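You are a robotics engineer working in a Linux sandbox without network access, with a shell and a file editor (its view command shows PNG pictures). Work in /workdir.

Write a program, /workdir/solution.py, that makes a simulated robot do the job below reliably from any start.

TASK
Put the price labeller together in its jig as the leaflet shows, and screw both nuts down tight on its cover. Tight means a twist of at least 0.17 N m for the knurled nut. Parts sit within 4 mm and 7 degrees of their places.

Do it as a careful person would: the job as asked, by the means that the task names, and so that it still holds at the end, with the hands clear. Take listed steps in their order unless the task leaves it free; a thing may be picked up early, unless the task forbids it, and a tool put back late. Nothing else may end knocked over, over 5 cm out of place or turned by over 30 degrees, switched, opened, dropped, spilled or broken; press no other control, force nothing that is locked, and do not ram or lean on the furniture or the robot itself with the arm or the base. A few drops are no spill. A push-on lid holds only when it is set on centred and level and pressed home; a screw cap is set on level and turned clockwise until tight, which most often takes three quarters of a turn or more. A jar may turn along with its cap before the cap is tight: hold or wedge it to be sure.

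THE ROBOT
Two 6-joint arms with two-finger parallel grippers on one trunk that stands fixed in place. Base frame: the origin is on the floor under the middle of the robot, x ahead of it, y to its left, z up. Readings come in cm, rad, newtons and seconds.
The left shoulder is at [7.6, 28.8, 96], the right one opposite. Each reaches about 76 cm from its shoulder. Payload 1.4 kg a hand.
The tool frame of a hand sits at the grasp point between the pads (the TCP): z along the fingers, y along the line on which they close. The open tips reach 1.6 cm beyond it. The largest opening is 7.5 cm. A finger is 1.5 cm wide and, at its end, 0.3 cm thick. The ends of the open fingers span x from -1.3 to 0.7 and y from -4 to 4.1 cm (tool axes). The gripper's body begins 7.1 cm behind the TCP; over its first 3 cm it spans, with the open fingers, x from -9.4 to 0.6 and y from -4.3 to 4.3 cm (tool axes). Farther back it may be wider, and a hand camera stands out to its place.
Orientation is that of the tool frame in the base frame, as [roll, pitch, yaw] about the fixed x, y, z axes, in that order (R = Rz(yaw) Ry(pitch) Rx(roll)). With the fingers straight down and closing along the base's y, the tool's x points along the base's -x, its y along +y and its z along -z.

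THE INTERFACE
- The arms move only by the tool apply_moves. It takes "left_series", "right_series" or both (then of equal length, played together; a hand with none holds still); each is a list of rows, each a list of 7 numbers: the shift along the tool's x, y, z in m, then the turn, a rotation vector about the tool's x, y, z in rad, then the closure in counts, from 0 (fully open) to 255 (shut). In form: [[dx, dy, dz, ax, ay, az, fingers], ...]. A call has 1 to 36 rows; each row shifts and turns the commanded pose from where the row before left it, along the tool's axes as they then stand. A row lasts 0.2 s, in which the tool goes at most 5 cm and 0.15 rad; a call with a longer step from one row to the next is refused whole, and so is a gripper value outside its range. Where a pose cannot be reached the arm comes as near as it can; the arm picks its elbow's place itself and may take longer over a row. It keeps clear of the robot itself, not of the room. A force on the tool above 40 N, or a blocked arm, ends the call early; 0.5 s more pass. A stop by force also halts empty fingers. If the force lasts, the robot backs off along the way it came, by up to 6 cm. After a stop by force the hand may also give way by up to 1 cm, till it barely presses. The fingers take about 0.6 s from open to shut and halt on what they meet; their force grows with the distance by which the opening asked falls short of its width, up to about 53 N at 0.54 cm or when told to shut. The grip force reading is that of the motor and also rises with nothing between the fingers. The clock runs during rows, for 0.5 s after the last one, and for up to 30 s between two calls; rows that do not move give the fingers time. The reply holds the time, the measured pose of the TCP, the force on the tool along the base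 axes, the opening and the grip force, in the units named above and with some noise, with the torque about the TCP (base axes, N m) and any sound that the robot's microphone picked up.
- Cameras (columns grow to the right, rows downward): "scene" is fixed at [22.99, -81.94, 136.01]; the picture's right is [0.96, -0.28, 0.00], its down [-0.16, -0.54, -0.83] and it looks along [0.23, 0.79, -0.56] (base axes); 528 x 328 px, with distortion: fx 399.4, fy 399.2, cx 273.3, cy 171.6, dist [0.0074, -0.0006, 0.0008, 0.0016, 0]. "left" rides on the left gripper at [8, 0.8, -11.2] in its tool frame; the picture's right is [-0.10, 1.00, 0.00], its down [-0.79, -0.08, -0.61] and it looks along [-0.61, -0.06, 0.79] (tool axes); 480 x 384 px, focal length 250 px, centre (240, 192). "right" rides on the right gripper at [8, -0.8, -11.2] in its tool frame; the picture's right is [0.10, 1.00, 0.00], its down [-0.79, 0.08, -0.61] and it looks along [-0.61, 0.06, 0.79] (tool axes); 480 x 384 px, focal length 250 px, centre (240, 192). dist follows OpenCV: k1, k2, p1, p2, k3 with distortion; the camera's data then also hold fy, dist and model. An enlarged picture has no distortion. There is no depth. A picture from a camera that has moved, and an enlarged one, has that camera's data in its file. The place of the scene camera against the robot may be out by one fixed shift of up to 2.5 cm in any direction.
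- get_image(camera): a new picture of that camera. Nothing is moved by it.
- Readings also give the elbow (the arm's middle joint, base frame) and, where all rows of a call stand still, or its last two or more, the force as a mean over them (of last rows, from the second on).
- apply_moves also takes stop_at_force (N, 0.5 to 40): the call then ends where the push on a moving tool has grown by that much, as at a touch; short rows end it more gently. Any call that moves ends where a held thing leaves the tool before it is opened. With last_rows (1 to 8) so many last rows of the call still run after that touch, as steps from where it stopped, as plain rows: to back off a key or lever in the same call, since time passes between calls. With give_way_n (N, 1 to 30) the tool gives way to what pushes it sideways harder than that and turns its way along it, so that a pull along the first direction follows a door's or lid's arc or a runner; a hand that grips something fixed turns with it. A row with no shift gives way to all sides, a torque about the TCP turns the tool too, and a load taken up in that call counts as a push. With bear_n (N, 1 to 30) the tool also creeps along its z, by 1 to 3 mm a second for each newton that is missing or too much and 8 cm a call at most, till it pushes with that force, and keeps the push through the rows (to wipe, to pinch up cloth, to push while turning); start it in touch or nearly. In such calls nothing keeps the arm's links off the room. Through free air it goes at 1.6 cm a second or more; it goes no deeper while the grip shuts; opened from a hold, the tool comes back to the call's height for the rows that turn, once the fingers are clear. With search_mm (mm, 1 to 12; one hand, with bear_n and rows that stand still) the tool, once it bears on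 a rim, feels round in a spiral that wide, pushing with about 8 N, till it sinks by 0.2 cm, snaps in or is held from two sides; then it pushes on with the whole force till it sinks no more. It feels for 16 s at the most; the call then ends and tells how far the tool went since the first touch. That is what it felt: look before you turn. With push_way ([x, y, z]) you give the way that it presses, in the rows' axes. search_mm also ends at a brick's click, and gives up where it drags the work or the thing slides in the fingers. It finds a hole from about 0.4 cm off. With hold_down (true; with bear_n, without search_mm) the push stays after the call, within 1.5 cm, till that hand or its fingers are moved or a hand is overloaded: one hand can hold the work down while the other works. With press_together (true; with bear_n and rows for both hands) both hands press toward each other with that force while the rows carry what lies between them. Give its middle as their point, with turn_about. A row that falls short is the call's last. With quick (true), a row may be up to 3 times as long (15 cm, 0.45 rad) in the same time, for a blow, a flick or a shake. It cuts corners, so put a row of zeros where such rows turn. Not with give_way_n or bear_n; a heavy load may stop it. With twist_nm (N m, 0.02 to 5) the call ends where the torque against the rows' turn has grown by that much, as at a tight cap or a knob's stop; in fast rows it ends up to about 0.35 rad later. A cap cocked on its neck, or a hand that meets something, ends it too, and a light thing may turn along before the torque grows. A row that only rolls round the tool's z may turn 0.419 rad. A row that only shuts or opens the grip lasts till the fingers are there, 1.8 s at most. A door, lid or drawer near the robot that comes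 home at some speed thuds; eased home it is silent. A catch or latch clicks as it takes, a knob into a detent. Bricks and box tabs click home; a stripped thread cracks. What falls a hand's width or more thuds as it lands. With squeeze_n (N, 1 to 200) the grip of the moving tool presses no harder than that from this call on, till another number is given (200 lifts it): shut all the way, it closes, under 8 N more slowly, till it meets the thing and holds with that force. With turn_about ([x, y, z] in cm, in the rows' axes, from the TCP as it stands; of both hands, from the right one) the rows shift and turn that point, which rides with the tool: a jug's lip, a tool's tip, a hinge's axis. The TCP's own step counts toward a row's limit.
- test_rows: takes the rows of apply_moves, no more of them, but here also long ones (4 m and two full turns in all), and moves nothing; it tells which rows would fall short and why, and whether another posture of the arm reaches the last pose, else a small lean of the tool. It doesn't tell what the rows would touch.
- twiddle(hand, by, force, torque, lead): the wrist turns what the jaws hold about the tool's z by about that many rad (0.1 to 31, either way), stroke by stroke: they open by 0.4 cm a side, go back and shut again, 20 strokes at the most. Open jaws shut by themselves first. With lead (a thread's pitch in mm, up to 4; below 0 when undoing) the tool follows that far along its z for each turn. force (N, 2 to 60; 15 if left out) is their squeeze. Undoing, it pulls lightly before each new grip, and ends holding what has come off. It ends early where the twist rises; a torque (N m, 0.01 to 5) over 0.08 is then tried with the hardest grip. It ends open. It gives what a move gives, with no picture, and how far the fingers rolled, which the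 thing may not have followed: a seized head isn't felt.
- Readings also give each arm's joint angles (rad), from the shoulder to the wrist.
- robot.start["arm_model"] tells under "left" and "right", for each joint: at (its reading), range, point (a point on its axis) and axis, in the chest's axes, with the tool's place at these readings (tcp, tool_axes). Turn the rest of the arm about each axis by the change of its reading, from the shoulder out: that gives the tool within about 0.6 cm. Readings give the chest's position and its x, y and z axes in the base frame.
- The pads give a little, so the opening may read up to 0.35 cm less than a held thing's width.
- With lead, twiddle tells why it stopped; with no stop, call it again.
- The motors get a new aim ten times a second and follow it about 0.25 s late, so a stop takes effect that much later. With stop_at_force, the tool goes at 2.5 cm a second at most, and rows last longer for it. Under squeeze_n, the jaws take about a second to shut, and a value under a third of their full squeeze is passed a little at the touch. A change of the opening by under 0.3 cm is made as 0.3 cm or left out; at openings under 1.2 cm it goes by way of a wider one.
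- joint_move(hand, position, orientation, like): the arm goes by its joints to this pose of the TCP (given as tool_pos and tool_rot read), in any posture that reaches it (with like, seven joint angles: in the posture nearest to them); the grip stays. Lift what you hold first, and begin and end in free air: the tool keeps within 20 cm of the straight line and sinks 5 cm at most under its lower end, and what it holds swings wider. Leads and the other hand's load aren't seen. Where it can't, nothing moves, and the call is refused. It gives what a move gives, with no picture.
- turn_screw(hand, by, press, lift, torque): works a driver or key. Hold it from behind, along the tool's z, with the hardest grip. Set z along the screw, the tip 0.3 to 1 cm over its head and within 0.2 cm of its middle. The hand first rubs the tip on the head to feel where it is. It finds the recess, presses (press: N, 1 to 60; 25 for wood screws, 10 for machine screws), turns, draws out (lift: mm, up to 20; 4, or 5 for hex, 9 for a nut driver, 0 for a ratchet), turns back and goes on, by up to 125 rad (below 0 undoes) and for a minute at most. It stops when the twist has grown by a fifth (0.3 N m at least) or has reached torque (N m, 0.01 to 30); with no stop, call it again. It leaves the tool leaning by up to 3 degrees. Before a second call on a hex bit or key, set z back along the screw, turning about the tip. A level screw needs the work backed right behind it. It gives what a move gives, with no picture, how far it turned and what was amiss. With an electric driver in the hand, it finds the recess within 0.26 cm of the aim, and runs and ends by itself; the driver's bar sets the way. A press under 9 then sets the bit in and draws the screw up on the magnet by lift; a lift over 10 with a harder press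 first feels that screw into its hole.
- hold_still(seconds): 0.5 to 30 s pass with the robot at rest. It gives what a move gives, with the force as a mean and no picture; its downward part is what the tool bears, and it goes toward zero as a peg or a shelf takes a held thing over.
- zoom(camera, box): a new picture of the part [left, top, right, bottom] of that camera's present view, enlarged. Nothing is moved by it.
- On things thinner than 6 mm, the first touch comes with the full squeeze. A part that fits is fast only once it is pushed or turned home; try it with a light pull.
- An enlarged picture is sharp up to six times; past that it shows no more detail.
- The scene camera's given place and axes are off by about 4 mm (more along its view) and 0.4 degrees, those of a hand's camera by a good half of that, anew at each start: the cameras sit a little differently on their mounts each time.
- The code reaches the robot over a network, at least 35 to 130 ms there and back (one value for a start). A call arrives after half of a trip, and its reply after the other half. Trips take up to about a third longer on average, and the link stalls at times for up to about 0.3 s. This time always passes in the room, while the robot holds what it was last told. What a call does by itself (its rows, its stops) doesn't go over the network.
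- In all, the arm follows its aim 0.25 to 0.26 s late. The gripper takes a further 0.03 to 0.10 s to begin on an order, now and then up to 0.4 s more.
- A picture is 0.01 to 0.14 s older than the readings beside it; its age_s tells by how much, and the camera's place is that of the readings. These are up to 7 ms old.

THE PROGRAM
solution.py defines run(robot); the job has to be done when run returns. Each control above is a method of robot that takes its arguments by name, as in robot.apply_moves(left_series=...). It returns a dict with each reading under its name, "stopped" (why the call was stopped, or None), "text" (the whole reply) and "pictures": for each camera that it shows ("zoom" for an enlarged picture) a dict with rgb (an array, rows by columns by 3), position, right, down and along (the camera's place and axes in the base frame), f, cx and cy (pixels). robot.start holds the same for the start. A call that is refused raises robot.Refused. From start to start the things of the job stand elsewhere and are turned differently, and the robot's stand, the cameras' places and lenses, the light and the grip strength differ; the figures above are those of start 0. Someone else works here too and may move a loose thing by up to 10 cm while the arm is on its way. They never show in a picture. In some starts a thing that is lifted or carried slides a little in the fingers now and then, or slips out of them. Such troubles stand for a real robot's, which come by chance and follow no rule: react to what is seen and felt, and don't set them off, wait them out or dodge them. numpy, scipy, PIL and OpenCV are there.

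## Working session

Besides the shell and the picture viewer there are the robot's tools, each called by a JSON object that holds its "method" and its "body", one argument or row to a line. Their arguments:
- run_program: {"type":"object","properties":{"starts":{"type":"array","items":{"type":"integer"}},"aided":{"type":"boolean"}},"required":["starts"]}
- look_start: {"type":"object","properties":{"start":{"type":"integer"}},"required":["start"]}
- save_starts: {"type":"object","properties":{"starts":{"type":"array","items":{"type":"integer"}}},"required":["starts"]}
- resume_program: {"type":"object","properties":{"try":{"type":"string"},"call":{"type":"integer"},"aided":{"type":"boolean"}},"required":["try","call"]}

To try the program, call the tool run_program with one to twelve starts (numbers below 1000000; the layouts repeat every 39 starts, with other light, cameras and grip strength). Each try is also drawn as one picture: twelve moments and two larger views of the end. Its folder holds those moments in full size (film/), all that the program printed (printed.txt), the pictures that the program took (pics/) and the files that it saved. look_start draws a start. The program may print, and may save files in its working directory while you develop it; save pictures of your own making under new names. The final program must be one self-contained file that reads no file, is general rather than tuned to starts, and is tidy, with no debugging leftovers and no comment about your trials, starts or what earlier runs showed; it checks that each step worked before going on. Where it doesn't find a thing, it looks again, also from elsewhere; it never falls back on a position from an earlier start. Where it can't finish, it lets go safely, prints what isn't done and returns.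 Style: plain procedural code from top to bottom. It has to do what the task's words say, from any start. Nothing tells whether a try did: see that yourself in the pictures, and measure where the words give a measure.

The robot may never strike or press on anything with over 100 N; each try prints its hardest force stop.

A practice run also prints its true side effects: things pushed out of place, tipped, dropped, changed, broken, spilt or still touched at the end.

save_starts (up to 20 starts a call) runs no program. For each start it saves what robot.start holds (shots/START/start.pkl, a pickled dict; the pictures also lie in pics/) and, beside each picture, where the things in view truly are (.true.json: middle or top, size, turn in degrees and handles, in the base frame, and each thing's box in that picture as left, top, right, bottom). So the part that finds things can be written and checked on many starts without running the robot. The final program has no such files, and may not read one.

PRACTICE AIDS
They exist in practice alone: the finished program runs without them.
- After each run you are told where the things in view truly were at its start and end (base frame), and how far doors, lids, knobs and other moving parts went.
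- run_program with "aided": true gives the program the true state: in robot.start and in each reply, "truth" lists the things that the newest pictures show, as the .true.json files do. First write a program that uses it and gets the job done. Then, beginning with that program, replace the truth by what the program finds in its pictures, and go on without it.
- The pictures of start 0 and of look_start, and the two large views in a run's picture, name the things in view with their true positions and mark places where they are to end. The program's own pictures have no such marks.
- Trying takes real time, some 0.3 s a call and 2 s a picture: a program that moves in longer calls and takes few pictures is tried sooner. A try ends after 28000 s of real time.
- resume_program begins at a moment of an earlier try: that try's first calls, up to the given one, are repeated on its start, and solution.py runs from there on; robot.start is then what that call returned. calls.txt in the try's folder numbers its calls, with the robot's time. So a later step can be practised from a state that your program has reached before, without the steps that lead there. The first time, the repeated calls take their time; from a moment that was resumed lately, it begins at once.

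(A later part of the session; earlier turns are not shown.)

```bash
cd /workdir; cat harness.py; cat build.sh; cat lg.sh; cat ev.sh; cat vv.py; head -c 1500 dev_full.py; echo; tail -c 1500 dev_full.py
```

```text
"""dev wrapper: logs what the program does (log.txt), keeps the views (V.pkl), and the scene at checkpoints"""
import lib,os,pickle,time,traceback,numpy as np
from lib import *
G=vars(lib);S={'calls':0,'views':[],'scene':None,'truth':None,'t':0}
def log(*a):
    with open('log.txt','a') as f: print(f"[{S['calls']}]",*a,file=f)
def r(x,k=10): return '('+','.join(f'{v:.1f}' for v in np.ravel(x)*k)+')'
def drift():
    for t in S['truth']:
        if t['name'] in('ink roller','feed wheel','squeeze lever','labeller case','labeller cover','return spring','print head','label roll') and S['scene'] and any(p['done'] and p['kind'].split()[-1]==t['name'].split()[-1] for p in S['scene']['parts']) or t['name']=='labeller case':
            now=np.r_[t['centre'],t['yaw']];old=S.setdefault('at',{}).setdefault(t['name'],now)
            if np.abs(now-old)[:3].max()>.25 or abs(wrapped(now[3]-old[3],360))>3.5: log('DRIFT',t['name'],old,now,t['tilt']);S['at'][t['name']]=now
def verdict():
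    T=[t for ts in S.get('seen',{}).values() for t in ts];c=[t for t in T if t['name']=='labeller case']
    if not c: return 'no truth'
    want={'print head':(1.21,7.69,76.8),'ink roller':(-2.78,9.25,76.7),'feed wheel':(-2.78,5.25,76.7),'squeeze lever':(-3.75,-4.8,76.7),'return spring':(1.39,-5.55,77.3),'label roll':(1.42,1.65,76.8),'labeller cover':(0,0,78.4),'knurled nut':None}
    out=[];c=np.r_[c[0]['centre'][:2],0]
    for n,w in want.items():
        ts=[t for t in T if t['name']==n]
        if not ts: out.append(n.split()[-1]+' ?')
        for t in ts:
            d=np.linalg.norm(t['centre']-c-w) if w else abs(t['centre'][2]-79.0)*3
            out.append(f"{n.split()[-1]} {d*10:.0f}"+('!!' if d>.33 or (t['tilt']>5 and 'spring' not in n) or (abs(t['yaw']+90)>4 and n in('print head','squeeze lever','labeller cover')) else ''))
    return ' '.join(out)
class Proxy:
    def __init__(s,rb): s.rb=rb;s.start=rb.start;s.Refused=rb.Refused
    def __getattr__(s,n):
        def call(**k):
            if S['calls']>S.get('cap',1100): raise RuntimeError('call cap')
            x=getattr(s.rb,n)(**k);S['calls']+=1;S['last']=x;S['t']=x.get('time_s',S['t'])
            if x.get('truth'): S['truth']=x['truth'];drift();S.setdefault('seen',{}).update({t['name']:[u for u in x['truth'] if u['name']==t['name']] for t in x['truth']})
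            if x.get('stopped'): log('STOPPED',n,x['stopped'])
            if 'ound' in x['text'] or 'heard' in x['text']: log('TEXT',[l for l in x['text'].split('\n') if 'ound' in l or 'heard' in l])
            return x
        return call
def wrap(name,after,before=None):
    f=G[name]
    def g(*a,**k):
        b=before(*a,**k) if before else None
        x=f(*a,**k);after(x,b,*a,**k);return x
    G[name]=g
def short(p): return p['kind'].split()[-1]
def injig(kind,pose):
    q=inverse(S['scene']['jig'])@pose;return f"{r(middle_of(kind,q),1)} y{np.degrees(heading(q)):.0f} T{np.degrees(lean(q)):.0f}"
def a_look(v,b,arm,*a,**k): S['views'].append(dict(call=S['calls'],view={k:x for k,x in v.items() if k in('rgb','pose','f','centre','blockers')},tool=tool(arm),hand=arm['name'],width=arm['width'],truth=S['truth'],fits=[]))
wrap('look',a_look)
def a_fp(x,b,kind,pose,views,*a,**k):
    S['score']=x[1]
    if len(views)==1 and S['views'] and views[0]['rgb'] is S['views'][-1]['view']['rgb']: S['views'][-1]['fits']=[(kind,x[0],x[1],pose)]
wrap('fit_part',a_fp)
wrap('fit_shape',lambda x,b,*a,**k:S.update(fs=max(S.get('fs',(0,0)),x[1:])))
wrap('identify',lambda x,b,kind,*a,**k:log('  identify',kind,f'{x[0]:.2f}',injig(kind,x[1]) if x[1] is not None else ''))
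def a_plan(x,b,scene,part):
    if x is None: return log('PLAN',short(part),'none')
    T=x['pose']@x['grasp']['pose'];U=x['goal']@x['grasp']['pose']
    log('PLAN',short(part),x['arm']['name'],f"cost {x['cost']:.1f} pitch {np.degrees(-np.arcsin(T[2,0])):.0f} open {x['opening']:.1f}",'seat' if x['seats'] else 'via '+injig(part['kind'],x['goal']),'q',r(angles_for(x['arm'],T),1),r(angles_for(x['arm'],U),1))
wrap('plan',a_plan)
wrap('approach',lambda x,b,arm,goal:log('    approach',r(tool(arm)[:3,3]-goal[:3,3]),'rot',r(difference(tool(arm),goal)[3:],1000)))
wrap('move',lambda x,b,arm,goal,*a,**k:len(a)>1 or log('    move',f'z{goal[2,3]-TABLE:.1f}',r(tool(arm)[:3,3]-goal[:3,3]),'F',r(arm['force'],1),f"w{arm['width']:.2f}"))
def a_sp(x,b,scene,arm,part,pose,spread,reach,axes=np.eye(3),*a):
    k=part['kind']
    log('   sight',short(part),f"{S['score']:.2f}",'NONE' if x is None else r(axes.T@(middle_of(k,x)-middle_of(k,pose)))+' deg'+r(axes.T@difference(x,pose)[3:],57.3))
wrap('sight_part',a_sp)
def a_sj(x,b,scene,arm,*a):
    p=tool(arm)[:3,3];log('   jig',f"{S['fs'][0]:.2f} n{S['fs'][1]}",r(carry(x@inverse(scene['jig']),p)-p),'mrad'+r(difference(x,scene['jig'])[3:],1000))
    S['views'][-1]['fits']=[('case',x,S['fs'][0],scene['jig'])]
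wrap('sight_jig',a_sj,lambda *a:S.update(fs=(0,0)))
wrap('pick',lambda x,b,scene,part,way:log('  pick',short(part),x,f"w {way['arm']['width']:.2f}/{way['grasp']['width']:.2f}"))
wrap('lifts_case',lambda x,b,*a:x and log('  LIFTS CASE'))
wrap('relax',lambda x,b,arm:log('    relax',r(tool(arm)[:3,3]-b),'F',r(arm['force'],1)),lambda arm:tool(arm)[:3,3])
wrap('feel_round',lambda x,b,arm,*a:log('    feel',r(tool(arm)[:3,3]-arm['goal'][:3,3])))
wrap('hand_over',lambda x,b,*a:log('  hand_over',x))
wrap('take',lambda x,b,scene,part,way:x or log('  TAKE FAILED',short(part),f"w {way['arm']['width']:.2f}/{way['grasp']['width']:.2f}"))
wrap('insert',lambda x,b,*a:log('  insert',x))
wrap('start_nut',lambda x,b,*a:log('  start_nut',x))
wrap('sight_seat',lambda x,b,scene,arm,seat:log('   off',r((tool(arm)@arm['held']-x)[:3,3])))
wrap('search',lambda x,b,scene,part,*a:log('  SEARCH',short(part),x))
def nut_truth(): return [(x['centre'],x['yaw'],x['tilt']) for x in S['truth'] or [] if 'nut' in x['name']]
wrap('stroke',lambda x,b,arm,start,centre,first,last,**k:'rest' in k or log('    stroke',f'{first:.2f}>{last:.2f} tq {arm["torque"][2]:.2f}',r(tool(arm)[:3,3]-arm['goal'][:3,3]),f"w{arm['width']:.2f}",x or ''))
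wrap('plan_strokes',lambda x,b,*a:log('STROKES',x and (x[0]['name'],f'pitch {np.degrees(-np.arcsin(x[1][2,0])):.0f} span {x[2]:.1f}'),nut_truth()))
wrap('screw',lambda x,b,*a:log('  SCREW',x))
wrap('feel_twist',lambda x,b,arm,*a:log('   twist',f'{x[0]:.2f}',r(x[1][1:],100),r(tool(arm)[:3,3]-arm['goal'][:3,3]),f"w{arm['width']:.2f}"))
wrap('tighten',lambda x,b,*a:log('TIGHT' if x else 'NOT TIGHT',nut_truth()))
def snapshot(scene,tag):
    rb=scene['arms'][0]['robot']
    for a in scene['arms']: a['robot']=None
    pickle.dump(scene,open(f'scene_{tag}.pkl','wb'))
    for a in scene['arms']: a['robot']=rb
    log('SNAP',tag)
def a_as(x,b,scene,part):
    log('DONE' if x else 'FAILED',short(part),r(middle_of(part['kind'],part['pose'])-middle_of(part['kind'],scene['jig']@part['seat'])) if 'pose' in part else '',f"t={S['t']:.0f}");snapshot(scene,[p is part for p in scene['parts']].index(True)+1)
wrap('assemble',a_as)
wrap('new_scene',lambda x,*a:S.update(scene=x))
wrap('survey',lambda x,b,scene:snapshot(scene,0))
def restore(robot,path):
    sc=pickle.load(open(path,'rb'));S['scene']=sc
    for a in sc['arms']: a['robot']=robot;a.setdefault('mishaps',[])
    sc.setdefault('case missed',0)
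    for p in sc['parts']: p.setdefault('blanks',[]);p.setdefault('looks',0)
    for p,(k,seat) in zip(sc['parts'],SEATS): p['shape']=SHAPES[k];p['seat']=seat;p.setdefault('run down',False);p.setdefault('done',lib.is_seated(sc,p))
    return sc
def go(robot,body):
    try: body(Proxy(robot))
    except Exception: log(traceback.format_exc());print(traceback.format_exc())
    print('VERDICT',verdict(),S['calls']);log('VERDICT',verdict())
    pickle.dump(S['views'],open('V.pkl','wb'))
def resync(sc,robot):
    for a in sc['arms']:
        take_readings(a,robot.start);a.update(command=a['angles'].copy(),goal=tool(a),in_step=False,parked=False,load=None,closure=int(np.clip(round(255*(1-a['width']/7.5)),0,255)))
# ---- dev only: let a carried part fall, to practise the recovery
def arm_drops(kinds,seed,lo=.1,hi=.95):
    rnd=np.random.default_rng(seed);S['drops']={k:rnd.uniform(lo,hi) for k in kinds}
    f=G['play'];sw=G['swing']
    def swing(arm,goal):
        if arm['load'] is not None and arm['load']['kind'] in S['drops'] and arm['in_step'] and np.linalg.norm(goal[:3,3]-arm['goal'][:3,3])>5: S['drop_now']=S['drops'].pop(arm['load']['kind'])
        return sw(arm,goal)
    def play(arm,path,rest=1,**o):
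        share=S.pop('drop_now',None)
        if share is None: return f(arm,path,rest,**o)
        k=max(1,int(share*len(path))-1);f(arm,path[:k],0,**o)
        arm['closure']=int(255*(1-(arm['width']+.6)/7.5));f(arm,path[k:k+2],1);arm['closure']=255;f(arm,[],3)
        log('DROP',short(arm['load']),injig(arm['load']['kind'],tool(arm)@arm['held']))
        arm.update(goal=tool(arm),in_step=False);return 'dev drop'
    G['play']=play;G['swing']=swing
def true_of(part):
    c=S['scene']['jig'];return [(r(carry(inverse(c),t['centre']),1),t['tilt']) for t in S['truth'] or [] if t['name'].split()[-1]==short(part)]
wrap('locate',lambda x,b,scene,part,pose:log('  LOCATED',short(part),x,true_of(part)))
#!/bin/bash
cd /workdir; python - <<'PY'
import glob,re
s=''.join(open(f).read() for f in sorted(glob.glob('src/*.py')))
s=re.sub(r'\n+(# -{20,} )',r'\n\n\n\1',s)
open('solution.py','w').write(s)
PY
#!/bin/bash
# lg.sh run start [from] [to] [pattern]
awk -v a=${3:-0} -v b=${4:-99999} '{c=substr($1,2)+0} c>=a&&c<=b' runs/$(printf %03d $1)_start$2/log.txt | grep -E "${5:-.}" | sed -E 's/ q \(.*//; s/  +/ /g; s/ rot \(.*//' | cut -c1-${W:-130}
#!/bin/bash
# ev.sh run : notable events per start
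for d in runs/$(printf %03d $1)_start*; do echo "== ${d##*start}: $(grep -E 'LIFTS|DRIFT labeller|TAKE FAILED|SEARCH|STOPPED|TEXT|False|NOT TIGHT|PLAN .* none|NONE|FAILED|Error' $d/log.txt | sed -E 's/STOPPED apply_moves stopped in row [0-9]+ \((left|right) hand\): (.{22}).*/STOP \2/; s/ w [0-9.\/]+//; s/  +/ /g' | cut -c1-50 | head -${2:-12} | tr '\n' ';')"; done
"""vv.py [-s scale] [-n] run:start:call ... -> /tmp/a.png"""
from lib import *
from PIL import Image
_C={}
def V(run,s):
    if (run,s) not in _C: _C[run,s]=pickle.load(open(f'/workdir/runs/{int(run):03d}_start{s}/V.pkl','rb'))
    return _C[run,s]
def getv(run,s,c):
    e=min(V(run,s),key=lambda e:abs(e['call']-c));v=fat(e['view']);rgb=v['rgb']
    vv,u=np.mgrid[4:rgb.shape[0]:8,4:rgb.shape[1]:8];rays=np.c_[(np.c_[u.ravel(),vv.ravel()]-v['centre'])/v['f'],np.ones(u.size)]
    cov=hidden(carry(v['pose'],25*rays),v['pose'][:3,3],v['blockers'],grow=.25);v['free']=cv2.resize((~cov).reshape(u.shape).astype(np.float32),rgb.shape[1::-1])
    return e,v
if __name__=='__main__':
    A=sys.argv[1:];sc=.7;no=False;ims=[]
    if A[0]=='-s': sc=float(A[1]);A=A[2:]
    if A[0]=='-n': no=True;A=A[1:]
    for a in A:
        run,s,cs=a.split(':')
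        for c in cs.split(','):
            e,v=getv(run,s,int(c))
            im=overlay(v,[] if no else [(CASE if f[0]=='case' else SHAPES[f[0]],f[1]) for f in e['fits']],sc)
            im=cv2.resize(im,(int(480*sc),int(384*sc)));cv2.putText(im,f"{s}:{e['call']}",(3,14),0,.5,(255,255,0),1);ims.append(im)
    n=min(len(ims),int(1400/480/sc));ims+=[ims[0]*0]*(-len(ims)%n)
    Image.fromarray(np.vstack([np.hstack(ims[i:i+n]) for i in range(0,len(ims),n)])).save('/tmp/a.png')
import sys; sys.path.insert(0,'/workdir')
from harness import *
def run(robot): go(robot,lib.run)

import sys; sys.path.insert(0,'/workdir')
from harness import *
def run(robot): go(robot,lib.run)
```

```bash
cd /workdir; cp dev_full.py solution.py
```

```text
(no output)
```

{"method": "run_program", "body": {
  "starts": [29],
  "aided": true
}}

```text
start 29: the program ran to its end; ended at 1708 s after 837 calls; force stops 0; side effects: none; picture: runs/040_start29/film.png
truly, at the start (base frame, cm): label roll middle [37.4, 15.6, 75.1], turned 169.0 degrees; feed wheel middle [40.4, 42.1, 75.4], turned 1.0 degrees; ink roller middle [50.5, 17.8, 75.0], turned 130.0 degrees; print head middle [45.4, 27.2, 75.9], turned -59.0 degrees; return spring middle [34.7, -0.1, 74.6], turned 66.0 degrees; squeeze lever middle [36.3, 31.9, 75.8], turned 178.0 degrees; labeller cover middle [47.0, -30.6, 76.1], turned 6.0 degrees; knurled nut middle [39.9, -41.6, 74.6], turned -24.0 degrees; knurled nut middle [40.5, -18.8, 75.4], turned -53.0 degrees; cover board middle [46.7, -27.3, 74.8], turned -84.0 degrees; labeller case middle [51.2, 1.1, 77.3], turned -90.0 degrees; labeller jig middle [51.0, 1.0, 75.2], turned -90.0 degrees; labeller parts board middle [48.5, 31.0, 75.2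], turned -90.0 degrees
truly, at the end (base frame, cm): label roll middle [52.5, 2.7, 76.8], turned 157.0 degrees; ink roller middle [48.3, 10.3, 76.7], turned 124.0 degrees; print head middle [52.3, 8.7, 76.8], turned -90.0 degrees; squeeze lever middle [47.4, -3.9, 76.7], turned -90.0 degrees; labeller cover middle [51.1, 0.9, 78.4], turned -90.0 degrees; knurled nut middle [52.6, -9.2, 79.0], turned 16.0 degrees; knurled nut middle [54.5, 11.6, 79.0], turned -21.0 degrees; labeller parts board middle [48.5, 31.0, 75.2], turned -90.0 degrees; cover board middle [46.7, -27.3, 74.8], turned -84.0 degrees; cistern block box middle [61.0, -48.5, 78.1], turned -86.0 degrees
truly, parts that move: yellow display tray left inner wall turns from 90 (shut) to 0 (open) degrees: 0 at the start, 0 to 0 on the way, 0 at the end; yellow display tray left outer wall turns from 90 (shut) to 0 (open) degrees: 0 at the start, 0 to 0 on the way, 0 at the end; yellow display tray left back ear turns from 90 (shut) to 0 (open) degrees: 0 at the start, 0 to 0 on the way, 0 at the end; yellow display tray left wall top turns from 90 (shut) to 0 (open) degrees: 0 at the start, 0 to 0 on the way, 0 at the end; yellow display tray left front ear turns from 90 (shut) to 0 (open) degrees: 0 at the start, 0 to 0 on the way, 0 at the end
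The labeller is put together and both nuts are tight.
VERDICT head 1 roller 1 wheel 1 lever 1 spring 1 roll 1 cover 1 nut 0 nut 0 837
```

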